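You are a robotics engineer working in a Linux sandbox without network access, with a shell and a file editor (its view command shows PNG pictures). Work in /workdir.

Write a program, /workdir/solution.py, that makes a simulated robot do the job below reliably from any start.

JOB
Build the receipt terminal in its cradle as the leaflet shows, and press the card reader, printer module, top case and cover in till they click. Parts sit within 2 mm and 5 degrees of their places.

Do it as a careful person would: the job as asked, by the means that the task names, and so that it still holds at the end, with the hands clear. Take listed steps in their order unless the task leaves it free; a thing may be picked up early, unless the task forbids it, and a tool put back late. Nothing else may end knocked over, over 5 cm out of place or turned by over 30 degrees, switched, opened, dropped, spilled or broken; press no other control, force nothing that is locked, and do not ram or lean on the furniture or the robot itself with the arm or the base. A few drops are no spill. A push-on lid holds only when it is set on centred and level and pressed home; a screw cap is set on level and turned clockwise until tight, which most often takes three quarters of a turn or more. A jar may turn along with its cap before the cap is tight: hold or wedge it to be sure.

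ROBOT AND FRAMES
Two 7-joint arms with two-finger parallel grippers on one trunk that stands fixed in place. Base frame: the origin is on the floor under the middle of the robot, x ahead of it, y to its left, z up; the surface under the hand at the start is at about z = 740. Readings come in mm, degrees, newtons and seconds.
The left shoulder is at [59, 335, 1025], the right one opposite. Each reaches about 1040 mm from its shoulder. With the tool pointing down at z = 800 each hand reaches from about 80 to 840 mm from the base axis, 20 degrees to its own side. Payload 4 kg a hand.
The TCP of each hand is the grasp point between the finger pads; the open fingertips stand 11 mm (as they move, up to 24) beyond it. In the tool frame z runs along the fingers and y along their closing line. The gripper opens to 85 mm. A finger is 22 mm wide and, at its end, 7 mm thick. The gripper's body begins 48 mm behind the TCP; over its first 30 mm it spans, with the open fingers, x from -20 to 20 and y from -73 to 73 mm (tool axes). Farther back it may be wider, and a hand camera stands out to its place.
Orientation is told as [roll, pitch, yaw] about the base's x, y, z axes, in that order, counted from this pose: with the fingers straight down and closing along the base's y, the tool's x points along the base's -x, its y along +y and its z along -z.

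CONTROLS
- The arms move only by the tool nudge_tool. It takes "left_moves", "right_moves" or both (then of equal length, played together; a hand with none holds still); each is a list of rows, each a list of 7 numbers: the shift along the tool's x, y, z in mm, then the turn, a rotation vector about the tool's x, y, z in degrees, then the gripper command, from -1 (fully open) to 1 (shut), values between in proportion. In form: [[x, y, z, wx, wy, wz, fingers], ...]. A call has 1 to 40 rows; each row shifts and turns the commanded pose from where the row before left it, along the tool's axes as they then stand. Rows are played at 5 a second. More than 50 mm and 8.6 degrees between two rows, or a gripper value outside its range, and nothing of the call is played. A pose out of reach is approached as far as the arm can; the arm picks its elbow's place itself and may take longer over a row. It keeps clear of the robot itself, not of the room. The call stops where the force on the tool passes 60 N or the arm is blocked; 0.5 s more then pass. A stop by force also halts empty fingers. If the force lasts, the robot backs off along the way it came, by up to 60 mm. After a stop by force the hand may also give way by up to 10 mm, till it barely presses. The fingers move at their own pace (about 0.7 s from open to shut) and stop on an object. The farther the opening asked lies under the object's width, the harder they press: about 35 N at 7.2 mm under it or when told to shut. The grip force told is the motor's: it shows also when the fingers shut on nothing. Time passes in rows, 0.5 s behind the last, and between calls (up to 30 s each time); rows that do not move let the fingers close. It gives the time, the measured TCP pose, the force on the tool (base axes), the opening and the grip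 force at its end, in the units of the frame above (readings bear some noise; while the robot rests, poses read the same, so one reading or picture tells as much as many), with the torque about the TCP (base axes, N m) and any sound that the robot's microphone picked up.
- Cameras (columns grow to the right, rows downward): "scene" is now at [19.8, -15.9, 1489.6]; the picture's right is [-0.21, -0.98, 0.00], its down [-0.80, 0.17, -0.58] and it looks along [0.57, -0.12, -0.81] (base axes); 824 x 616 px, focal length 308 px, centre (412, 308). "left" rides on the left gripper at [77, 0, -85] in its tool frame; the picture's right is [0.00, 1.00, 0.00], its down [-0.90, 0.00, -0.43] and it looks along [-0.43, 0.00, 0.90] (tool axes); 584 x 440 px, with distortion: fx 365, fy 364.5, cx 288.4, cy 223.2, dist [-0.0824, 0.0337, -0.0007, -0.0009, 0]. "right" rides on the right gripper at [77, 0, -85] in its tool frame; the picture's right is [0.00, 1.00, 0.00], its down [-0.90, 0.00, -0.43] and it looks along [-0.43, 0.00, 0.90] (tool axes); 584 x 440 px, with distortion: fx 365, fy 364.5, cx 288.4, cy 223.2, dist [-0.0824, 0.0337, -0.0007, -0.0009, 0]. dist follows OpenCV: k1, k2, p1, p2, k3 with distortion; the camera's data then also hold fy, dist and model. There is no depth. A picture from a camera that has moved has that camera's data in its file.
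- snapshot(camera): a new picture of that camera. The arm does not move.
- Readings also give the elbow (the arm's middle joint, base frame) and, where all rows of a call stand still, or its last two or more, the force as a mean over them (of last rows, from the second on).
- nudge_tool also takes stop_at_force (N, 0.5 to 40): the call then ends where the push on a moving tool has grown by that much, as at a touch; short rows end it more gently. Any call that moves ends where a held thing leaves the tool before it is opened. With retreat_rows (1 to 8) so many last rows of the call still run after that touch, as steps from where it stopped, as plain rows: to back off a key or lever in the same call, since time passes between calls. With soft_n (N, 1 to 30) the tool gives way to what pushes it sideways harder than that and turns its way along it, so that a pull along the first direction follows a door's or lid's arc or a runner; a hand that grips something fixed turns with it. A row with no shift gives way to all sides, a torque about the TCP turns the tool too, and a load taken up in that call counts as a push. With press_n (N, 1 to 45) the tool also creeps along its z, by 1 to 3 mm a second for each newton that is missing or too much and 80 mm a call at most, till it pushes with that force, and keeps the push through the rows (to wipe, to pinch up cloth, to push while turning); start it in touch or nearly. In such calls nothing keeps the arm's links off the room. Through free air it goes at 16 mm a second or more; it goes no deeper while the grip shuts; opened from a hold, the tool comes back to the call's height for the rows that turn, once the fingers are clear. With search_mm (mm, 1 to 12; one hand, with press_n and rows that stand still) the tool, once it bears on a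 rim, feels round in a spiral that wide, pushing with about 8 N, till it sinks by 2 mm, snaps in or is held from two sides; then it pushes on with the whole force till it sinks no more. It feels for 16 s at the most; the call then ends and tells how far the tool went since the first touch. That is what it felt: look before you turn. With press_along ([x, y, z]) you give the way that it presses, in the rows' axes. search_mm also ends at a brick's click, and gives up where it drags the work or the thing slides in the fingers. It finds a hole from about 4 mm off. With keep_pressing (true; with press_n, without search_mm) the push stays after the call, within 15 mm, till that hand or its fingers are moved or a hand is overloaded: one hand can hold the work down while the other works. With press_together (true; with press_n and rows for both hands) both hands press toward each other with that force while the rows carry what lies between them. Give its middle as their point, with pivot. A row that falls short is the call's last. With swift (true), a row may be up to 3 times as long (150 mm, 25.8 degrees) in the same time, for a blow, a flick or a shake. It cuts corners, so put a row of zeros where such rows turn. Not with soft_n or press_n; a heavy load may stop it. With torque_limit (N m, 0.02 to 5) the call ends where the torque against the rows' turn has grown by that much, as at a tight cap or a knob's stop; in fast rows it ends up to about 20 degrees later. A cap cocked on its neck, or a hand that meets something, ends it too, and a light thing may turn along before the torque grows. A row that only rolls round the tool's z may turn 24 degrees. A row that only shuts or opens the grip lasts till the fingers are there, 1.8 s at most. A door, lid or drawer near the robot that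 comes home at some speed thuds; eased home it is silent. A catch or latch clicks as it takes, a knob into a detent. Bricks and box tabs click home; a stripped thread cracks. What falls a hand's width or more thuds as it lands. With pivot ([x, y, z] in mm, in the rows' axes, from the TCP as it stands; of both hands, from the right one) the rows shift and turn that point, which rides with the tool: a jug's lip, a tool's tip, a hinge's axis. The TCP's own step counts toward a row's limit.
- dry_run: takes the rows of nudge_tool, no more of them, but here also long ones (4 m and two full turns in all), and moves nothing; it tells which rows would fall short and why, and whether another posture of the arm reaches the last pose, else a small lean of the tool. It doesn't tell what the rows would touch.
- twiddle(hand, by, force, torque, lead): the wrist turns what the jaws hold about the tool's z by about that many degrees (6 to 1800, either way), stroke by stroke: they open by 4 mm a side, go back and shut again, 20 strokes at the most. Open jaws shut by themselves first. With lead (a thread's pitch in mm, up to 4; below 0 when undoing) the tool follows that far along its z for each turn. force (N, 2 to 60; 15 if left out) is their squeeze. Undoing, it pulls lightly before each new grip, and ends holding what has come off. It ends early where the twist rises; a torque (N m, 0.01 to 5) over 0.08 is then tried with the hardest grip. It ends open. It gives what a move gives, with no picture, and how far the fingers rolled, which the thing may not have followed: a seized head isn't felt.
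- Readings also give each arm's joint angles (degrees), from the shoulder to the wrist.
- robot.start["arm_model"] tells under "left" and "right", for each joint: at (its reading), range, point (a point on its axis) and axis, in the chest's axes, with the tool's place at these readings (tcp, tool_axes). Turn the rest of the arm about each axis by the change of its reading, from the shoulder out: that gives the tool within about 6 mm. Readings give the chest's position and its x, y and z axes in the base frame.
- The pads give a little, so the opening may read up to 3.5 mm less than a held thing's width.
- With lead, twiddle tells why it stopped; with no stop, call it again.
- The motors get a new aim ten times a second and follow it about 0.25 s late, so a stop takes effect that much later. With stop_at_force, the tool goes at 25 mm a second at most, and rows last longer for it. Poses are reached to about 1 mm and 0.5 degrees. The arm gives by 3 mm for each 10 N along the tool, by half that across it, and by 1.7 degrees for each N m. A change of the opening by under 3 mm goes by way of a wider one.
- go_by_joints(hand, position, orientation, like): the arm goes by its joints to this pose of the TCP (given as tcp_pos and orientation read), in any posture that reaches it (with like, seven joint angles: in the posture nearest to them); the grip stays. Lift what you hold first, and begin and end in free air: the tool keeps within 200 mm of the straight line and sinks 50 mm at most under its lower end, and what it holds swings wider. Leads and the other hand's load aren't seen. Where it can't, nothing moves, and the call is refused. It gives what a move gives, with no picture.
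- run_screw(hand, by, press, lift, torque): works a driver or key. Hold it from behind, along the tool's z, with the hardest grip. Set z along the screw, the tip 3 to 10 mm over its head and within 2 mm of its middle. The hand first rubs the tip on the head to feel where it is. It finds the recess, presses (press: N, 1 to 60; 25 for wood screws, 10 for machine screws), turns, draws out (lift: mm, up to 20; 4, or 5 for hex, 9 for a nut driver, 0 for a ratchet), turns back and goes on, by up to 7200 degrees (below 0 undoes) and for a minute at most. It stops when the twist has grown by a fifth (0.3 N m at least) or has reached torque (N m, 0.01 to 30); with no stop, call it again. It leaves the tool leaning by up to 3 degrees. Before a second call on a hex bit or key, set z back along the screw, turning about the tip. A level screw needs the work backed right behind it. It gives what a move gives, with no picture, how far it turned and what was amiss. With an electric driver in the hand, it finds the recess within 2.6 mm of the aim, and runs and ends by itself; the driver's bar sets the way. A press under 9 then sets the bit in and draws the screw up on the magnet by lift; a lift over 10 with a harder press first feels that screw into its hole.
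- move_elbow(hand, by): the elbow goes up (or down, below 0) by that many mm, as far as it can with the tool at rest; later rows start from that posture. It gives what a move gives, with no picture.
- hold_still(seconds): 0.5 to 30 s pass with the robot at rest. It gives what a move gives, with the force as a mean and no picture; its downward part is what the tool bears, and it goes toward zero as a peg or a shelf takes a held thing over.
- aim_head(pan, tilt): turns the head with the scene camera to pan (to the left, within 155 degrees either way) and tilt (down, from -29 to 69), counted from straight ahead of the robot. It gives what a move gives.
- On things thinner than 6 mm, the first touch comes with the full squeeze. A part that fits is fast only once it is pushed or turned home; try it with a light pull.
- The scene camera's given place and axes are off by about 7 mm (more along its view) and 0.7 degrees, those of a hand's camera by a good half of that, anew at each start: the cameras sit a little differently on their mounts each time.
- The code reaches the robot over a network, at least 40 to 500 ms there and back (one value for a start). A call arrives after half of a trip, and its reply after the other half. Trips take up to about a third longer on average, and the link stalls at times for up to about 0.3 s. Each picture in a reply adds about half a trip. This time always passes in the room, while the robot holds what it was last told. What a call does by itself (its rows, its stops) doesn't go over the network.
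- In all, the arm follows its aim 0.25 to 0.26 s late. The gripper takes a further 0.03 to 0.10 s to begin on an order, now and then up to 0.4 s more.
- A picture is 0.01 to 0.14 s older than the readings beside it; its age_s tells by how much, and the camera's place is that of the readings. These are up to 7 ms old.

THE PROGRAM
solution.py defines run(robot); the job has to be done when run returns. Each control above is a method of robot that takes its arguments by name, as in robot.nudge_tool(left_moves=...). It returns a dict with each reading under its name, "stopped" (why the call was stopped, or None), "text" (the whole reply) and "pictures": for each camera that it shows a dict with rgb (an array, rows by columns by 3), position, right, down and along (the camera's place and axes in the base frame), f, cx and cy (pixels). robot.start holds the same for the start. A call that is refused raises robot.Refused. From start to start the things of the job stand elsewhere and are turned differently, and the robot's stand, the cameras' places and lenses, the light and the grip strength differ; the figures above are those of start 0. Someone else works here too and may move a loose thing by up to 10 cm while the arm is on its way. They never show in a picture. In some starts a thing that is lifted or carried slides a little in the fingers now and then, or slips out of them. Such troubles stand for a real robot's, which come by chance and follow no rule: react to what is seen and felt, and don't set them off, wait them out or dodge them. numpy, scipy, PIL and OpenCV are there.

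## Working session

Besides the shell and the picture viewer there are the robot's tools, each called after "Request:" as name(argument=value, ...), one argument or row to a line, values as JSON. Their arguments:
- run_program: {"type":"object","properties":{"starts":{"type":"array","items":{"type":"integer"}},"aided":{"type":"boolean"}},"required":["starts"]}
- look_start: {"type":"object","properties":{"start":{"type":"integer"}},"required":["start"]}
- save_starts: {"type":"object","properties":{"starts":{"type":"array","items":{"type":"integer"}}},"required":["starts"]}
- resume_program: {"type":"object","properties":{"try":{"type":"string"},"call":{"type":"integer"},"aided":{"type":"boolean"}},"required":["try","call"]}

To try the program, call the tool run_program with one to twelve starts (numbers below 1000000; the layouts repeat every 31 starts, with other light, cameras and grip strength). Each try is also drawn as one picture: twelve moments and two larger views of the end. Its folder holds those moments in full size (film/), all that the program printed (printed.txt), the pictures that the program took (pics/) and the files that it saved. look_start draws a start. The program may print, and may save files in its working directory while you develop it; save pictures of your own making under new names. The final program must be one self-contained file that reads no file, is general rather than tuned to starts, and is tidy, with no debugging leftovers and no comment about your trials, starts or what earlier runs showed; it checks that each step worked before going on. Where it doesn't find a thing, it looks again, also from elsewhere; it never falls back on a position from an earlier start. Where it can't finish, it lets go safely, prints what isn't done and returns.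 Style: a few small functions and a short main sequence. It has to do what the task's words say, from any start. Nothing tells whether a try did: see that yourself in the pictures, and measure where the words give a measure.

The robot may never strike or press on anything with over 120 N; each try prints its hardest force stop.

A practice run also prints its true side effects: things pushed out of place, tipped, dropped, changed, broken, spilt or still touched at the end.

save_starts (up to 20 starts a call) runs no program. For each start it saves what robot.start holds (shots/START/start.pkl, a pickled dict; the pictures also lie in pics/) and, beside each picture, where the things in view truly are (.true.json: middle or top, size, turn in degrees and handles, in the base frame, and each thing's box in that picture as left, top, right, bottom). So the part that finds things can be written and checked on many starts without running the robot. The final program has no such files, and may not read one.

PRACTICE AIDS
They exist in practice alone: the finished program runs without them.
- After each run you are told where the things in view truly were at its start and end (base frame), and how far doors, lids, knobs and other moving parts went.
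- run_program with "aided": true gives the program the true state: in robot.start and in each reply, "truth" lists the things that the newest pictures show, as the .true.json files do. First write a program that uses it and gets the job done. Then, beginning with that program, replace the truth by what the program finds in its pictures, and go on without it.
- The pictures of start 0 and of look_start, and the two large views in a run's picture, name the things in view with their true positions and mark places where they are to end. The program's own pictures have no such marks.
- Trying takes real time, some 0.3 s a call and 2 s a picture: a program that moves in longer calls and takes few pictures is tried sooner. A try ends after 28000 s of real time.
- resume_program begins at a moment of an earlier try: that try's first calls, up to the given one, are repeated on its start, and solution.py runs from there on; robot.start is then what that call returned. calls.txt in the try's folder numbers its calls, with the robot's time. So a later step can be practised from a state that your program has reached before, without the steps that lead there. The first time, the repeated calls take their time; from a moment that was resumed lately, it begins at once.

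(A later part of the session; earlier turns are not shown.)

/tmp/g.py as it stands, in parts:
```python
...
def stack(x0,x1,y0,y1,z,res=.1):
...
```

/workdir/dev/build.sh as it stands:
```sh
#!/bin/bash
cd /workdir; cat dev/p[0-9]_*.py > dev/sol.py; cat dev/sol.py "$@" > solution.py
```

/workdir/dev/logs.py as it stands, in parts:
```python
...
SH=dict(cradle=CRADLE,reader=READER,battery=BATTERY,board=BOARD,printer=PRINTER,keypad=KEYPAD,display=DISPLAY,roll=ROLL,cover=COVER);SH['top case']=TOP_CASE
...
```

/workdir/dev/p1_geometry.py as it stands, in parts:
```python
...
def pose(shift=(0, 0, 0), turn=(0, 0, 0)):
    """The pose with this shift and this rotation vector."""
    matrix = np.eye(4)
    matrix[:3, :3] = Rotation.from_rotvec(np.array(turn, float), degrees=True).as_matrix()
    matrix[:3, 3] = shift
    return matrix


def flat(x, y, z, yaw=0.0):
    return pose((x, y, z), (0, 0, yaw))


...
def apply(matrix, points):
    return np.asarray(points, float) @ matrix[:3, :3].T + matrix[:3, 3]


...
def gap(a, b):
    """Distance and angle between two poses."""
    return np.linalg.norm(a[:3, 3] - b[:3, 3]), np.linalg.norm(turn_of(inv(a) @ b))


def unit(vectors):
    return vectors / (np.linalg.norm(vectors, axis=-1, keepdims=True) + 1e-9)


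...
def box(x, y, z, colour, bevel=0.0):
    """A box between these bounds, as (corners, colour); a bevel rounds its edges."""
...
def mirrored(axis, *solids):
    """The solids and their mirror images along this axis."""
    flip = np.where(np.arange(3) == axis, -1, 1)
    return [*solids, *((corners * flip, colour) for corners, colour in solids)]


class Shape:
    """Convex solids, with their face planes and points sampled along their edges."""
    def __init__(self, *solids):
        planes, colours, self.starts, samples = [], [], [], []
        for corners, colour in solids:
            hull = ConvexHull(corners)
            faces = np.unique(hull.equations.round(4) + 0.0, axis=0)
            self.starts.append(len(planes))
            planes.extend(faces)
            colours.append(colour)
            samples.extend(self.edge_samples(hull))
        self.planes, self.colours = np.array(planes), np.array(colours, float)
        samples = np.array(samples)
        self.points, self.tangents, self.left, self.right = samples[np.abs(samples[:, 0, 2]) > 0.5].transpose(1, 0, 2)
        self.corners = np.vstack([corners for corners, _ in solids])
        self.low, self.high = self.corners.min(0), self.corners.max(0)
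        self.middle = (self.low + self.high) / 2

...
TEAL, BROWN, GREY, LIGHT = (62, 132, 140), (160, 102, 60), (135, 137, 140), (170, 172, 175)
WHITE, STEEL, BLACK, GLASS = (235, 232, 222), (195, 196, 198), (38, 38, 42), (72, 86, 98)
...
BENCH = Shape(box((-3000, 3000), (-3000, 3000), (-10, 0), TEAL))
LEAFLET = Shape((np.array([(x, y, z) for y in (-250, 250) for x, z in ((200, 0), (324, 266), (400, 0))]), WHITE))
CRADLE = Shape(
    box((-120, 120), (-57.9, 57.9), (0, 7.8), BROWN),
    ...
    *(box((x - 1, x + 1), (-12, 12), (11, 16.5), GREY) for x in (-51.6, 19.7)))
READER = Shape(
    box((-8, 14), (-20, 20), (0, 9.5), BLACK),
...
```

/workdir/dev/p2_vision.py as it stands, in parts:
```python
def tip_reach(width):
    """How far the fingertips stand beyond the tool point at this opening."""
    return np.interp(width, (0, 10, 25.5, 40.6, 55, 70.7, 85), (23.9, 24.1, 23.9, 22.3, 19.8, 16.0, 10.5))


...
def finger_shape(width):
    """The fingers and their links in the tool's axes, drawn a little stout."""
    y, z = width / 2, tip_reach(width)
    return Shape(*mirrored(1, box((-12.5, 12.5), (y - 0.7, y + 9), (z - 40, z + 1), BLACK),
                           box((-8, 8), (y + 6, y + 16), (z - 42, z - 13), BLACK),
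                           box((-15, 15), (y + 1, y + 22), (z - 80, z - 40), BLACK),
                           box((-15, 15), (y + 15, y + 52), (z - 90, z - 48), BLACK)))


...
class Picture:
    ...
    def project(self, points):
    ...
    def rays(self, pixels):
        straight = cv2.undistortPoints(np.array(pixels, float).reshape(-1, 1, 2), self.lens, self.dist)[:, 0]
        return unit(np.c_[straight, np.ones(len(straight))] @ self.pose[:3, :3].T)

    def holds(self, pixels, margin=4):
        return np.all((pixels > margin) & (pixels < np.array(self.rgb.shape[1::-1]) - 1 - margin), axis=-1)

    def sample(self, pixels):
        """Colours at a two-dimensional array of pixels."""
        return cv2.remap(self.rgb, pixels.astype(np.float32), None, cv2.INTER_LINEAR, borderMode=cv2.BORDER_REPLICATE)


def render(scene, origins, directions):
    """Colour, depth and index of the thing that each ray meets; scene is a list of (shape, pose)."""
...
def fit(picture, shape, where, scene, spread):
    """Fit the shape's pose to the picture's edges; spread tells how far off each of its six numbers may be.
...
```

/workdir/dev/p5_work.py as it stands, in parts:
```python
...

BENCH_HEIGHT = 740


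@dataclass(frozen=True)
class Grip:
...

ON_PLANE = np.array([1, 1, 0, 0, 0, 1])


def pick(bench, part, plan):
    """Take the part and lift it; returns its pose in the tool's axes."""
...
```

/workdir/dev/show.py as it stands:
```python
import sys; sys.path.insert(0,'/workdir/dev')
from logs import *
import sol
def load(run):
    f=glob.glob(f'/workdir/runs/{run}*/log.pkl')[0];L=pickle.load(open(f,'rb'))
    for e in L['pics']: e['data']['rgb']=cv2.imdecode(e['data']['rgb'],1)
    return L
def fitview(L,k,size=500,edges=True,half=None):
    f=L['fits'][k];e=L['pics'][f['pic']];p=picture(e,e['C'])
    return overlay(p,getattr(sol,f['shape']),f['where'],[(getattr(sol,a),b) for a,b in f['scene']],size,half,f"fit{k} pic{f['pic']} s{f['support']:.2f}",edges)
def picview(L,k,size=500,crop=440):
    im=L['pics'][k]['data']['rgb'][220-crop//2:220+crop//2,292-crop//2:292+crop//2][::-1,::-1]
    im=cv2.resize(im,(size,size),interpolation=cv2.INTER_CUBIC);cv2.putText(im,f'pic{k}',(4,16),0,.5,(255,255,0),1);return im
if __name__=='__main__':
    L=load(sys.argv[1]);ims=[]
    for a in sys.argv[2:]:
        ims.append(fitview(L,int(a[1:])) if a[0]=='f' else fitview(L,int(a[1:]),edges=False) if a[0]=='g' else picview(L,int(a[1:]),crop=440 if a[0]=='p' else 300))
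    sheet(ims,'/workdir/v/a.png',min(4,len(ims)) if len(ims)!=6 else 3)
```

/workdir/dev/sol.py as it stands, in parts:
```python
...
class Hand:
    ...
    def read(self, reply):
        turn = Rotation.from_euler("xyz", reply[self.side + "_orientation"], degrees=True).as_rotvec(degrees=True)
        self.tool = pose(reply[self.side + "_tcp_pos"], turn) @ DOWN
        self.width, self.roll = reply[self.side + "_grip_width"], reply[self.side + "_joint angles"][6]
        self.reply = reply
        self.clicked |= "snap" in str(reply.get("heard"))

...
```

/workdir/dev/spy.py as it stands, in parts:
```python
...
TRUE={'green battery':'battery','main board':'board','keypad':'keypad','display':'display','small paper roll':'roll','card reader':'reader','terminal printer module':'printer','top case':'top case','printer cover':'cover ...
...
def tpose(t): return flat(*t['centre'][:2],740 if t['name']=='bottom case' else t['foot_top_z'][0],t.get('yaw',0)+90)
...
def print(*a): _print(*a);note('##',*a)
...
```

```bash
cd /workdir; python - <<'E'
s=open('dev/p1_geometry.py').read()
a=s.index('CRADLE = Shape(');b=s.index('READER = Shape(')
s=s[:a]+'''NEST = Shape(
    box((-120, 120), (-57.9, 57.9), (0, 7.8), BROWN),
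    *mirrored(1, *mirrored(0, box((70, 115.8), (44.4, 54), (8, 18.5), BROWN),
                           box((106.5, 115.8), (31.5, 44.4), (8, 18.5), BROWN))))
CASE = Shape(
    box((-103, 103), (-41, 41), (8, 11), GREY),
    *mirrored(0, box((102.5, 104.8), (-39, 39), (10, 30), LIGHT)),
    *(box((x - 1, x + 1), (-12, 12), (11, 16.5), GREY) for x in (-51.6, 19.7)),
    *mirrored(1, box((-102, 102), (40.4, 43), (10, 30), LIGHT),
              *(box((x - 5, x + 5), (24, 28.5), (11, 30), LIGHT) for x in (-68, -3)),
              *(box((x - 5, x + 5), (28.5, 40.2), (11, 34.7), LIGHT) for x in (-68, -3)),
              box((-99.3, -95.8), (23, 28), (11, 30), LIGHT), box((-43, 13), (19.7, 22), (11, 16.5), GREY),
              box((27.8, 30.4), (17, 28), (11, 34), LIGHT), box((38.5, 42), (30, 39.5), (11, 30), LIGHT)))
CRADLE = Shape(*NEST.solids, *CASE.solids)
'''+s[b:]
s=s.replace('''        planes, colours, self.starts, samples = [], [], [], []
''','''        self.solids, self.starts = solids, []
        planes, colours, samples = [], [], []
''')
open('dev/p1_geometry.py','w').write(s)
s=open('dev/p2_vision.py').read()
s=s.replace('''                           box((-8, 8), (y + 6, y + 16), (z - 42, z - 13), BLACK),
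''','''                           (np.array([(x, y + out, z - up) for x in (-8, 8) for out, up in carrier]), BLACK),
''').replace('''    y, z = width / 2, tip_reach(width)
''','''    y, z = width / 2, tip_reach(width)
    carrier = ((7, 0), (14, 10), (16, 42), (7, 42))
''')
open('dev/p2_vision.py','w').write(s)
E
cat > dev/p4_find.py <<'E'


# ---------------------------------------------------------------- finding

BENCH_HEIGHT = 740
TABLE = [(BENCH, flat(0, 0, BENCH_HEIGHT))]
ON_PLANE = np.array([1, 1, 0, 0, 0, 1])
CELL = 2.5


def likeness(picture, shape, where, scene):
    """How well the picture's colours agree with the shape standing there (1 at best), and how much of it is in view."""
    grid = np.meshgrid(*(np.linspace(shape.low[k] - 7, shape.high[k] + 7, 45) for k in (0, 1)), 0.8 * shape.high[2])
    pixels = picture.project(apply(where, np.stack(grid, -1).reshape(-1, 3)))
    pixels = pixels[picture.holds(pixels)]
    if len(pixels) < 300:
        return 0.0, 0.0
    colour, _, index = render([(shape, where), *scene, *picture.fingers], picture.pose[:3, 3], picture.rays(pixels))
    free = index <= len(scene)
    if free.sum() < 300:
        return 0.0, 0.0
    drawn, seen = (np.log(a[free] + 30) for a in (colour, picture.sample(pixels[None])[0]))
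    return unit((drawn - drawn.mean(0)).ravel()) @ unit((seen - seen.mean(0)).ravel()), free.sum() / 45 ** 2


@functools.cache
def top_view(shape, yaw):
    """The shape on the bench from straight above, rows along x and columns along y."""
    half = np.abs(apply(flat(0, 0, 0, yaw), shape.corners)).max(0) + 7
    x, y = (np.arange(-round(h / CELL), round(h / CELL) + 1) * CELL for h in half[:2])
    origins = np.stack(np.meshgrid(x, y, 100, indexing="ij"), -1).reshape(-1, 3)
    colour = render([(shape, flat(0, 0, 0, yaw)), (BENCH, np.eye(4))], origins, np.tile((0, 0, -1.0), (len(origins), 1)))[0]
    return np.log(cv2.GaussianBlur(colour.reshape(len(x), len(y), 3), (0, 0), 0.6) + 30).astype(np.float32)


def sightings(picture, shape, height):
    """The places at this height where the picture looks most like the shape's top view, as (match, pose)."""
    eye, ahead = picture.pose[:3, 3], picture.pose[:3, 2]
    top = height + 0.8 * shape.high[2]
    middle, span = eye + ahead * (top - eye[2]) / ahead[2], max(0.9 * (eye[2] - top), 180)
    x, y = (np.arange(centre - span, centre + span, CELL) for centre in middle[:2])
    pixels = picture.project(np.stack(np.meshgrid(x, y, top, indexing="ij"), -1)[:, :, 0])
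    view = cv2.GaussianBlur(picture.sample(pixels), (0, 0), 0.6)
    view[~picture.holds(pixels, 0)] = np.median(picture.rgb[::8, ::8], axis=(0, 1))
    view, found = np.log(view + 30), []
    for yaw in range(0, 360, 12):
        template = top_view(shape, yaw)
        match = cv2.matchTemplate(view, template, cv2.TM_CCOEFF_NORMED)
        match *= np.minimum(cv2.matchTemplate(view, template, cv2.TM_CCOEFF) / (0.4 * template.var((0, 1)).mean() * template.size), 1).clip(0)
        _, best, _, (column, row) = cv2.minMaxLoc(match)
        found.append((best, flat(x[row + len(template) // 2], y[column + template.shape[1] // 2], height, yaw)))
    return found


def measure(picture, shape, where, scene, spread):
    """Fit the shape both ways round; returns the better pose and its merit, from edges and colours together."""
    results = []
    for flip in (0, 180):
        fitted, support = fit(picture, shape, where @ flat(0, 0, 0, flip), scene, spread)
        alike, share = likeness(picture, shape, fitted, scene)
        results.append((fitted, (alike + support) / 2 * min(share / 0.7, 1)))
    return max(results, key=lambda result: result[1])


def detect(pictures, shape, heights, scene):
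    """The shape's most likely pose in these pictures, and its merit."""
    found = [(*sighting, picture) for picture in pictures for height in heights for sighting in sightings(picture, shape, height)]
    found.sort(key=lambda sighting: -sighting[0])
    tried, results = [], []
    for _, where, picture in found:
        if len(tried) < 5 and not any(picture is other and gap(where, near)[0] < 12 for near, other in tried):
            tried.append((where, picture))
            results.append(measure(picture, shape, where, scene, (4, 4, 0, 0, 0, 6)))
    return max(results, key=lambda result: result[1])
E
python - <<'E'
s=open('/workdir/dev/p5_work.py').read()
s=s.replace("BENCH_HEIGHT = 740\n\n\n","",1).replace("ON_PLANE = np.array([1, 1, 0, 0, 0, 1])\n\n\n","")
open('/workdir/dev/p5_work.py','w').write(s)
E
bash dev/build.sh; cat > dev/t_detect.py <<'E'
import sys,os; os.environ['OMP_NUM_THREADS']='1';os.environ['OPENBLAS_NUM_THREADS']='1';sys.path.insert(0,'/workdir/dev')
from show import *
from multiprocessing import Pool
cv2.setNumThreads(1)
def one(f):
    L=pickle.load(open(f,'rb'))
    if 'log' in L: E=[e for e in L['log'] if e['tag']=='survey'];T={TRUE[k]:v for k,v in L['truth'].items() if k in TRUE}
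    else:
        E=L['pics'][:8];T=L['first']
        for e in E: e['data']['rgb']=cv2.imdecode(e['data']['rgb'],1)
    P=[picture(e) for e in E];out=[];t=time.time()
    for n,sh in SH.items():
        W0=tpose(T[n]);W,m=detect(P,sh,[W0[2,3]],TABLE);d,a=gap(W,W0)
        if n in('display','roll'): a=min(a,180-a)
        out.append(f"{n[:4]} {m:.2f}"+(f" !{d:.0f}/{a:.0f}" if d>7 or a>4 else ''))
    return f.split('/')[-2]+' '+' | '.join(out)+f' {time.time()-t:.0f}s'
if __name__=='__main__':
    F=[f for a in sys.argv[1:] for f in sorted(glob.glob(f'/workdir/runs/{a}*/log.pkl'))]
    for r in Pool(2).imap(one,F): print(r)
E
python dev/t_detect.py 007 010
```

```text
007_start10 crad 0.81 | read 0.93 | batt 0.85 | boar 0.78 | prin 0.75 !9/1 | keyp 0.78 | disp 0.86 | roll 0.88 !9/0 | cove 0.88 | top  0.65 159s
007_start6 crad 0.84 | read 0.91 | batt 0.90 | boar 0.85 | prin 0.77 | keyp 0.87 | disp 0.93 | roll 0.97 | cove 0.89 | top  0.72 159s
010_start11 crad 0.85 | read 0.93 | batt 0.92 | boar 0.83 | prin 0.73 | keyp 0.85 | disp 0.84 | roll 0.97 | cove 0.85 | top  0.55 151s
010_start18 crad 0.73 | read 0.92 | batt 0.80 !5/179 | boar 0.76 | prin 0.71 | keyp 0.79 | disp 0.91 | roll 0.97 | cove 0.82 | top  0.55 152s
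010_start9 crad 0.83 | read 0.94 | batt 0.87 | boar 0.81 | prin 0.70 | keyp 0.86 | disp 0.90 | roll 0.96 | cove 0.92 | top  0.65 151s
```

```bash
cd /workdir; ls; ls dev; wc -l dev/p*.py; cat dev/p1_geometry.py
```

```text
dev
pics
runs
shots
solution.py
start0
v
ba.py
ba18.pkl
base.py
build.sh
cam.py
data18.py
edges18.py
fit18.py
intr18.py
joint18.pkl
joint18.py
list.py
logs.py
mont.py
p1_geometry.py
p2_vision.py
p3_motion.py
p4_find.py
p5_work.py
show.py
showlog.py
sol.py
spy.py
t_aided.py
t_detect.py
t_fine.py
t_survey.py
viz.py
  210 dev/p1_geometry.py
  201 dev/p2_vision.py
  129 dev/p3_motion.py
   74 dev/p4_find.py
  190 dev/p5_work.py
  804 total
"""Build the receipt terminal in its cradle.

Every part is known as a few convex solids. The hand cameras are calibrated on the cradle, the parts are
found by colour and measured by their edges, on the bench, in the fingers and in the case.
Units are mm, degrees and newtons. A pose is a 4 x 4 matrix. The axes of a part are those of the finished
terminal: x from the card slot to the printer, y to the left, z up from the part's underside.
"""
import functools
import itertools
from dataclasses import dataclass

import cv2
import numpy as np
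from scipy.ndimage import gaussian_filter1d
from scipy.optimize import least_squares
from scipy.spatial import ConvexHull
from scipy.spatial.transform import Rotation

# ---------------------------------------------------------------- poses


def pose(shift=(0, 0, 0), turn=(0, 0, 0)):
    """The pose with this shift and this rotation vector."""
    matrix = np.eye(4)
    matrix[:3, :3] = Rotation.from_rotvec(np.array(turn, float), degrees=True).as_matrix()
    matrix[:3, 3] = shift
    return matrix


def flat(x, y, z, yaw=0.0):
    return pose((x, y, z), (0, 0, yaw))


def raised(matrix, by):
    return flat(0, 0, by) @ matrix


def inv(matrix):
    return np.linalg.inv(matrix)


def apply(matrix, points):
    return np.asarray(points, float) @ matrix[:3, :3].T + matrix[:3, 3]


def turn_of(matrix):
    return Rotation.from_matrix(matrix[:3, :3]).as_rotvec(degrees=True)


def yaw_of(matrix):
    return np.degrees(np.arctan2(matrix[1, 0], matrix[0, 0]))


def wrap(angle):
    return (angle + 180) % 360 - 180


def gap(a, b):
    """Distance and angle between two poses."""
    return np.linalg.norm(a[:3, 3] - b[:3, 3]), np.linalg.norm(turn_of(inv(a) @ b))


def unit(vectors):
    return vectors / (np.linalg.norm(vectors, axis=-1, keepdims=True) + 1e-9)


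# ---------------------------------------------------------------- shapes


def box(x, y, z, colour, bevel=0.0):
    """A box between these bounds, as (corners, colour); a bevel rounds its edges."""
    corners = np.array(list(itertools.product(x, y, z)), float)
    if bevel:
        inward = np.sign(corners.mean(0) - corners) * bevel
        steps = [(0, 1, 1), (1, 0, 1), (1, 1, 0), (.3, .3, 1), (.3, 1, .3), (1, .3, .3)]
        corners = np.vstack([corners + inward * step for step in steps])
    return corners, colour


def rod(axis, span, middle, radius, colour, sides=12):
    """A cylinder along one of the axes; middle gives its other two coordinates."""
    angles = np.arange(sides) * 2 * np.pi / sides
    ring = np.array(middle) + radius * np.c_[np.cos(angles), np.sin(angles)]
    return np.vstack([np.insert(ring, axis, end, axis=1) for end in span]), colour


def mirrored(axis, *solids):
    """The solids and their mirror images along this axis."""
    flip = np.where(np.arange(3) == axis, -1, 1)
    return [*solids, *((corners * flip, colour) for corners, colour in solids)]


class Shape:
    """Convex solids, with their face planes and points sampled along their edges."""

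    def __init__(self, *solids):
        self.solids, self.starts = solids, []
        planes, colours, samples = [], [], []
        for corners, colour in solids:
            hull = ConvexHull(corners)
            faces = np.unique(hull.equations.round(4) + 0.0, axis=0)
            self.starts.append(len(planes))
            planes.extend(faces)
            colours.append(colour)
            samples.extend(self.edge_samples(hull))
        self.planes, self.colours = np.array(planes), np.array(colours, float)
        samples = np.array(samples)
        self.points, self.tangents, self.left, self.right = samples[np.abs(samples[:, 0, 2]) > 0.5].transpose(1, 0, 2)
        self.corners = np.vstack([corners for corners, _ in solids])
        self.low, self.high = self.corners.min(0), self.corners.max(0)
        self.middle = (self.low + self.high) / 2

    @staticmethod
    def edge_samples(hull, spacing=2.5):
        for face, (triangle, neighbours) in enumerate(zip(hull.simplices, hull.neighbors)):
            for k, other in enumerate(neighbours):
                left, right = hull.equations[face, :3], hull.equations[other, :3]
                if other > face and left @ right < 0.9999:
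                    a, b = hull.points[np.delete(triangle, k)]
                    count = int(np.linalg.norm(b - a) / spacing + 0.3)
                    for i in range(count):
                        yield a + (b - a) * (i + 0.75) / (count + 0.5), unit(b - a), left, right

    def cast(self, origins, directions):
        """Depth, solid and face normal where each ray first meets the shape (depth inf for a miss)."""
        slope = directions @ self.planes[:, :3].T
        slope[slope == 0] = 1e-9
        depth = -(origins @ self.planes[:, :3].T + self.planes[:, 3]) / slope
        entering = np.where(slope < 0, depth, -np.inf)
        enter = np.maximum.reduceat(entering, self.starts, axis=1)
        leave = np.minimum.reduceat(np.where(slope > 0, depth, np.inf), self.starts, axis=1)
        enter[(enter > leave) | (enter < 0)] = np.inf
        nearest = enter.min(1)
        face = (entering == nearest[:, None]).argmax(1)
        return nearest, enter.argmin(1), self.planes[face, :3]

    def clearance(self, points):
        """About how far the nearest of these points stays outside the shape."""
        return np.maximum.reduceat(points @ self.planes[:, :3].T + self.planes[:, 3], self.starts, axis=1).min()


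TEAL, BROWN, GREY, LIGHT = (62, 132, 140), (160, 102, 60), (135, 137, 140), (170, 172, 175)
WHITE, STEEL, BLACK, GLASS = (235, 232, 222), (195, 196, 198), (38, 38, 42), (72, 86, 98)
RED, YELLOW, GREEN, BLUE = (215, 70, 60), (225, 195, 60), (60, 160, 85), (66, 106, 175)
ORANGE, OLIVE, LAMINATE, HOLE = (225, 145, 65), (140, 130, 50), (62, 78, 72), (50, 70, 72)

BENCH = Shape(box((-3000, 3000), (-3000, 3000), (-10, 0), TEAL))
LEAFLET = Shape((np.array([(x, y, z) for y in (-250, 250) for x, z in ((200, 0), (324, 266), (400, 0))]), WHITE))
NEST = Shape(
    box((-120, 120), (-57.9, 57.9), (0, 7.8), BROWN),
    *mirrored(1, *mirrored(0, box((70, 115.8), (44.4, 54), (8, 18.5), BROWN),
                           box((106.5, 115.8), (31.5, 44.4), (8, 18.5), BROWN))))
CASE = Shape(
    box((-103, 103), (-41, 41), (8, 11), GREY),
    *mirrored(0, box((102.5, 104.8), (-39, 39), (10, 30), LIGHT)),
    *(box((x - 1, x + 1), (-12, 12), (11, 16.5), GREY) for x in (-51.6, 19.7)),
    *mirrored(1, box((-102, 102), (40.4, 43), (10, 30), LIGHT),
              *(box((x - 5, x + 5), (24, 28.5), (11, 30), LIGHT) for x in (-68, -3)),
              *(box((x - 5, x + 5), (28.5, 40.2), (11, 34.7), LIGHT) for x in (-68, -3)),
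              box((-99.3, -95.8), (23, 28), (11, 30), LIGHT), box((-43, 13), (19.7, 22), (11, 16.5), GREY),
              box((27.8, 30.4), (17, 28), (11, 34), LIGHT), box((38.5, 42), (30, 39.5), (11, 30), LIGHT)))
CRADLE = Shape(*NEST.solids, *CASE.solids)
READER = Shape(
    box((-8, 14), (-20, 20), (0, 9.5), BLACK),
    box((-14, -8), (-20, 20), (0, 9.7), ORANGE),
    box((-7.7, 13), (-20, 20), (9.5, 9.7), STEEL))
BATTERY = Shape(
    box((-34, 34), (-19, 19), (0, 18), GREEN, bevel=4),
    box((-22.1, 22.1), (-12.1, 12.1), (18, 18.2), WHITE),
    box((-16, -6.5), (-8.7, 8.7), (18.2, 18.3), GREY))
BOARD = Shape(
    box((-63, 63), (-28, 28), (0, 3), LAMINATE),
    box((-51.8, -8), (-22.8, 14.8), (3, 6), STEEL),
    box((-2.5, 10), (-22, 0), (3, 5), STEEL),
    box((16.4, 32.5), (-18, -1), (3, 7), WHITE),
    box((12.5, 34), (2.5, 20), (3, 5), OLIVE),
    box((-55.5, -46.5), (19.5, 26.5), (3, 6), STEEL),
    box((53, 62), (14.5, 26.5), (3, 5), STEEL),
    box((-62, -56), (-24, 23), (3, 6), BLACK),
    rod(2, (3, 6.4), (49.5, -12), 11, YELLOW),
    rod(2, (6.4, 6.5), (49.5, -12), 6, STEEL))
PRINTER = Shape(
    box((-26, 20), (-31, 31), (0, 27.3), BLACK),
    box((20, 29), (-31, 31), (12, 27.3), BLACK),
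    box((-25.7, -20.8), (-28, 28), (27.3, 31.3), WHITE),
    *mirrored(1, box((-25, -11.5), (28.7, 31.2), (30, 31.5), STEEL), box((-26, 29), (31, 33), (12, 27), BLACK),
              box((13, 25), (31, 33), (27, 31.8), BLACK), box((-26, -10), (31, 33), (27, 31.8), BLACK)),
    box((-22, -13.5), (33.5, 36), (26, 31), WHITE),
    box((-30.5, -27), (-20, -14), (20, 25), WHITE))
KEYPAD = Shape(
    box((-30, 30), (-38, 38), (0, 4.2), WHITE),
    *mirrored(1, rod(2, (4.2, 4.3), (0, 34), 2.4, HOLE, 6)),
    box((-15, 25.7), (-26.6, 26.6), (4.2, 13), BLACK),
    *(box((-25.7, -16.3), (y - 8.2, y + 8.2), (4.2, 13), colour)
      for y, colour in ((18.4, RED), (0, YELLOW), (-18.4, GREEN))))
DISPLAY = Shape(
    box((-28, 28), (-38, 38), (0, 5.1), STEEL),
    *mirrored(1, rod(2, (5.1, 5.2), (0, 34), 2.4, HOLE, 6)),
    box((-21.6, 21.6), (-26.8, 26.8), (5.1, 9.5), BLACK),
    box((-18.5, 18.5), (-23.9, 23.9), (9.5, 10), GLASS))
TOP_CASE = Shape(
    *mirrored(0, box((62, 69.5), (-43, 43), (0, 16.2), BLUE, bevel=2.5)),
    *(box(x, (-30, 30), (14, 16.2), BLUE) for x in ((-65, -59.9), (-4.7, 10), (55.4, 65))),
    *mirrored(1, box((-69.5, 69.5), (36, 43), (0, 16.2), BLUE, bevel=2.5), box((-65, 65), (28, 39), (14, 16.2), BLUE),
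              (np.array([(x, y, z) for y in (35, 39) for x, z in ((-55, 16), (-37, 31.2), (4, 31.2), (6, 16))]), BLUE)))
ROLL = Shape(rod(1, (-28.5, 28.5), (0, 15), 15, WHITE, 32), rod(1, (-28.6, 28.6), (0, 15), 5.5, BLACK))
COVER = Shape(
    box((-35.5, 35.5), (-43, 43), (0, 24.6), WHITE, bevel=3),
    box((-27.2, -24.2), (-30, 30), (24.6, 24.7), BLACK),
    box((-6, 6), (-16, 16), (24.6, 35), WHITE, bevel=1.5))
```

```bash
cd /workdir; cat dev/p2_vision.py
```

```text
def tip_reach(width):
    """How far the fingertips stand beyond the tool point at this opening."""
    return np.interp(width, (0, 10, 25.5, 40.6, 55, 70.7, 85), (23.9, 24.1, 23.9, 22.3, 19.8, 16.0, 10.5))


@functools.cache
def finger_shape(width):
    """The fingers and their links in the tool's axes, drawn a little stout."""
    y, z = width / 2, tip_reach(width)
    carrier = ((7, 0), (14, 10), (16, 42), (7, 42))
    return Shape(*mirrored(1, box((-12.5, 12.5), (y - 0.7, y + 9), (z - 40, z + 1), BLACK),
                           (np.array([(x, y + out, z - up) for x in (-8, 8) for out, up in carrier]), BLACK),
                           box((-15, 15), (y + 1, y + 22), (z - 80, z - 40), BLACK),
                           box((-15, 15), (y + 15, y + 52), (z - 90, z - 48), BLACK)))


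# ---------------------------------------------------------------- seeing


class Picture:
    """A camera picture; correction is the camera's true pose in the axes of the reported one."""

    def __init__(self, data, correction=np.eye(4), fingers=()):
        self.rgb = cv2.GaussianBlur(data["rgb"].astype(np.float32), (0, 0), 0.7)
        self.reported = np.eye(4)
        self.reported[:3, :3] = Rotation.from_matrix(np.c_[data["right"], data["down"], data["along"]]).as_matrix()
        self.reported[:3, 3] = data["position"]
        self.pose = self.reported @ correction
        self.lens = np.array([[data["f"], 0, data["cx"]], [0, data.get("fy", data["f"]), data["cy"]], [0, 0, 1.0]])
        self.dist = np.array(data.get("dist", np.zeros(5)), float)
        self.fingers = list(fingers)

    def project(self, points):
        local = apply(inv(self.pose), points)
        x, y = np.moveaxis(np.clip(local[..., :2] / np.maximum(local[..., 2:], 1), -2, 2), -1, 0)
        k1, k2, p1, p2, k3 = self.dist
        r2 = x * x + y * y
        radial = 1 + r2 * (k1 + r2 * (k2 + r2 * k3))
        bent = np.stack([x * radial + 2 * p1 * x * y + p2 * (r2 + 2 * x * x),
                         y * radial + 2 * p2 * x * y + p1 * (r2 + 2 * y * y)], -1)
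        return bent * np.diag(self.lens)[:2] + self.lens[:2, 2]

    def rays(self, pixels):
        straight = cv2.undistortPoints(np.array(pixels, float).reshape(-1, 1, 2), self.lens, self.dist)[:, 0]
        return unit(np.c_[straight, np.ones(len(straight))] @ self.pose[:3, :3].T)

    def holds(self, pixels, margin=4):
        return np.all((pixels > margin) & (pixels < np.array(self.rgb.shape[1::-1]) - 1 - margin), axis=-1)

    def sample(self, pixels):
        """Colours at a two-dimensional array of pixels."""
        return cv2.remap(self.rgb, pixels.astype(np.float32), None, cv2.INTER_LINEAR, borderMode=cv2.BORDER_REPLICATE)


def render(scene, origins, directions):
    """Colour, depth and index of the thing that each ray meets; scene is a list of (shape, pose)."""
    colour, depth = np.zeros((len(directions), 3)), np.full(len(directions), np.inf)
    index = np.full(len(directions), -1)
    for k, (shape, where) in enumerate(scene):
        starts = np.broadcast_to(apply(inv(where), origins), directions.shape)
        local = directions @ where[:3, :3]
        radius = np.linalg.norm(shape.high - shape.middle)
        near = np.flatnonzero(np.linalg.norm(np.cross(shape.middle - starts, local), axis=1) < radius)
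        hit, solid, normal = shape.cast(starts[near], local[near])
        first = hit < depth[near]
        shade = 0.6 + 0.4 * normal[first] @ where[2, :3]
        near = near[first]
        colour[near], depth[near], index[near] = shape.colours[solid[first]] * shade[:, None], hit[first], k
    return colour, depth, index


@dataclass
class Edges:
    """The visible edge points of a shape, and how strongly the picture steps near each."""
    points: np.ndarray
    pixels: np.ndarray
    normals: np.ndarray
    offsets: np.ndarray
    strength: np.ndarray

    def nearest_peak(self, around, within):
        """For each point the offset of the best step near the given one, and its strength."""
        window = np.exp(-0.5 * ((self.offsets - around[:, None]) / within) ** 2)
        peaks = (self.strength >= np.roll(self.strength, 1, 1)) & (self.strength > np.roll(self.strength, -1, 1))
        peaks[:, [0, -1]] = False
        merit = self.strength * window * peaks
        best, rows = merit.argmax(1).clip(1, len(self.offsets) - 2), np.arange(len(around))
        before, at, after = (self.strength[rows, best + k] for k in (-1, 0, 1))
        between = np.clip(0.5 * (before - after) / np.minimum(before - 2 * at + after, -1e-6), -0.5, 0.5)
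        return self.offsets[best] + between * (self.offsets[1] - self.offsets[0]), at * (merit.max(1) > 0.02)

    def matches(self):
        """The points, the pixels where the picture shows them, and the normals weighted by trust."""
        found, strength = self.nearest_peak(np.zeros(len(self.points)), 1.3)
        return self.points, self.pixels + found[:, None] * self.normals, self.normals * strength[:, None]


def find_edges(picture, shape, where, scene, reach):
    """Compare the picture with the edges that the shape would show there, up to reach pixels to each side."""
    eye = picture.pose[:3, 3]
    sight = apply(inv(where), eye) - shape.points
    left, right = np.sum(sight * shape.left, 1) > 0, np.sum(sight * shape.right, 1) > 0
    sharp = np.sum(shape.left * shape.right, 1) < 0.6
    pixels = picture.project(apply(where, shape.points))
    keep = ((left != right) | (left & sharp)) & picture.holds(pixels)
    if not keep.any():
        return None
    points, pixels = shape.points[keep], pixels[keep]
    along = unit(picture.project(apply(where, points + shape.tangents[keep])) - pixels)
    normals = along[:, ::-1] * (-1, 1)
    everything = [(shape, where), *scene, *picture.fingers]
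    probes = np.vstack([pixels, pixels + 1.2 * normals, pixels - 1.2 * normals])
    colour, depth, index = (np.stack(np.split(a, 3)) for a in render(everything, eye, picture.rays(probes)))
    step = colour[1] - colour[2]
    keep = ((depth[0] > np.linalg.norm(apply(where, points) - eye, axis=1) - 0.6) & (np.linalg.norm(step, axis=1) > 25)
            & np.all(index <= len(scene), axis=0))
    if keep.sum() < 8:
        return None
    points, pixels, along, normals, step = (a[keep] for a in (points, pixels, along, normals, step))
    offsets = np.arange(-reach - 2, reach + 2.1, 0.5)
    across = pixels[:, None] + offsets[:, None] * normals[:, None]
    profile = sum(picture.sample(across + k * along[:, None]) for k in (-2, -1, 0, 1, 2)) / 5
    slope = np.gradient(profile, 0.5, axis=1)
    agreeing = np.maximum(np.einsum("nsc,nc->ns", slope, unit(step)), 0)
    strength = 0.8 * agreeing + 0.2 * np.linalg.norm(slope, axis=2)
    return Edges(points, pixels, normals, offsets, strength / (strength + 12))


def moved(shape, where, change):
    """The pose after a shift and turn (six numbers) in the shape's own axes, about its middle."""
    return where @ pose(shape.middle + change[:3], change[3:]) @ pose(-shape.middle)


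def best_change(edges, jacobian, blur):
    """The change, in units of its spread, that lays the most edge points on steps of the picture."""
    random = np.random.default_rng(0)
    count = jacobian.shape[1]
    elite, scatter = np.zeros((1, count)), 1.0
    for size in (3000, 1000, 600, 400):
        strength = gaussian_filter1d(edges.strength, 2 * max(blur * scatter, 0.5), axis=1, mode="nearest")
        strength[:, [0, -1]] = 0
        trials = elite[np.arange(size) % len(elite)] + scatter * random.standard_normal((size, count))
        trials[:len(elite)] = elite
        index = np.rint((trials @ jacobian.T - edges.offsets[0]) * 2).astype(int).clip(0, len(edges.offsets) - 1)
        score = strength[np.arange(len(jacobian)), index].mean(1) - 0.002 * np.sum(trials ** 2, 1)
        elite, scatter = trials[np.argsort(-score)[:12]], scatter * 0.35
    return elite[0]


def fit(picture, shape, where, scene, spread):
    """Fit the shape's pose to the picture's edges; spread tells how far off each of its six numbers may be.

    Returns the pose and the share of its edges that the picture bears out.
    """
    basis = np.diag(np.array(spread, float))[np.flatnonzero(spread)]
    total, support = np.zeros(len(basis)), 0.0
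    scale = picture.lens[0, 0] / np.linalg.norm(apply(where, shape.middle) - picture.pose[:3, 3])
    swing = scale * (max(spread[:3]) + np.radians(max(spread[3:])) * np.linalg.norm(shape.high - shape.middle) / 2)
    for stage in range(3):
        here = moved(shape, where, total @ basis)
        edges = find_edges(picture, shape, here, scene, int(min(4 + 3 * swing, 70)) if stage == 0 else 4)
        if edges is None:
            return where, 0.0
        nudged = [picture.project(apply(moved(shape, where, (total + 0.01 * k) @ basis), edges.points))
                  for k in np.eye(len(basis))]
        jacobian = np.sum((np.array(nudged) - edges.pixels) * edges.normals, 2).T / 0.01
        change = best_change(edges, jacobian, swing / 5) if stage == 0 else np.zeros(len(basis))
        for within in (2.0, 1.3, 1.0, 1.0):
            found, strength = edges.nearest_peak(jacobian @ change, within)
            miss = found - jacobian @ change
            weighted = jacobian.T * strength / (1 + (miss / (0.6 * within)) ** 2)
            change += np.linalg.solve(weighted @ jacobian + np.eye(len(basis)), weighted @ miss - total - change)
        total += change
        support = np.mean((strength > 0.25) & (np.abs(miss) < 1.2))
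    return moved(shape, where, total @ basis), support


def calibrate(pictures, cradle):
    """The camera's correction and the cradle's pose that explain these pictures best, and the miss in pixels."""
    scene = [(BENCH, cradle)]
    seen = [fit(picture, CRADLE, cradle, scene, (4, 4, 7, 0.3, 0.3, 1.5))[0] for picture in pictures]
    numbers = np.zeros(9)

    def unpack(numbers):
        return pose(numbers[:3], numbers[3:6]), cradle @ flat(*numbers[6:8], 0, numbers[8])

    def misses(numbers, matches):
        correction, where = unpack(numbers)
        for picture in pictures:
            picture.pose = picture.reported @ correction
        return np.concatenate([np.sum((picture.project(apply(where, points)) - pixels) * normals, 1)
                               for picture, (points, pixels, normals) in zip(pictures, matches)])

    for scale in (3.0, 0.3, 0.3):
        matches = [find_edges(picture, CRADLE, where, scene, 4).matches() for picture, where in zip(pictures, seen)]
        numbers = least_squares(misses, numbers, args=(matches,), loss="cauchy", f_scale=scale, max_nfev=15).x
        miss = np.median(np.abs(misses(numbers, matches)))
        seen = [unpack(numbers)[1]] * len(pictures)
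    return *unpack(numbers), miss
```

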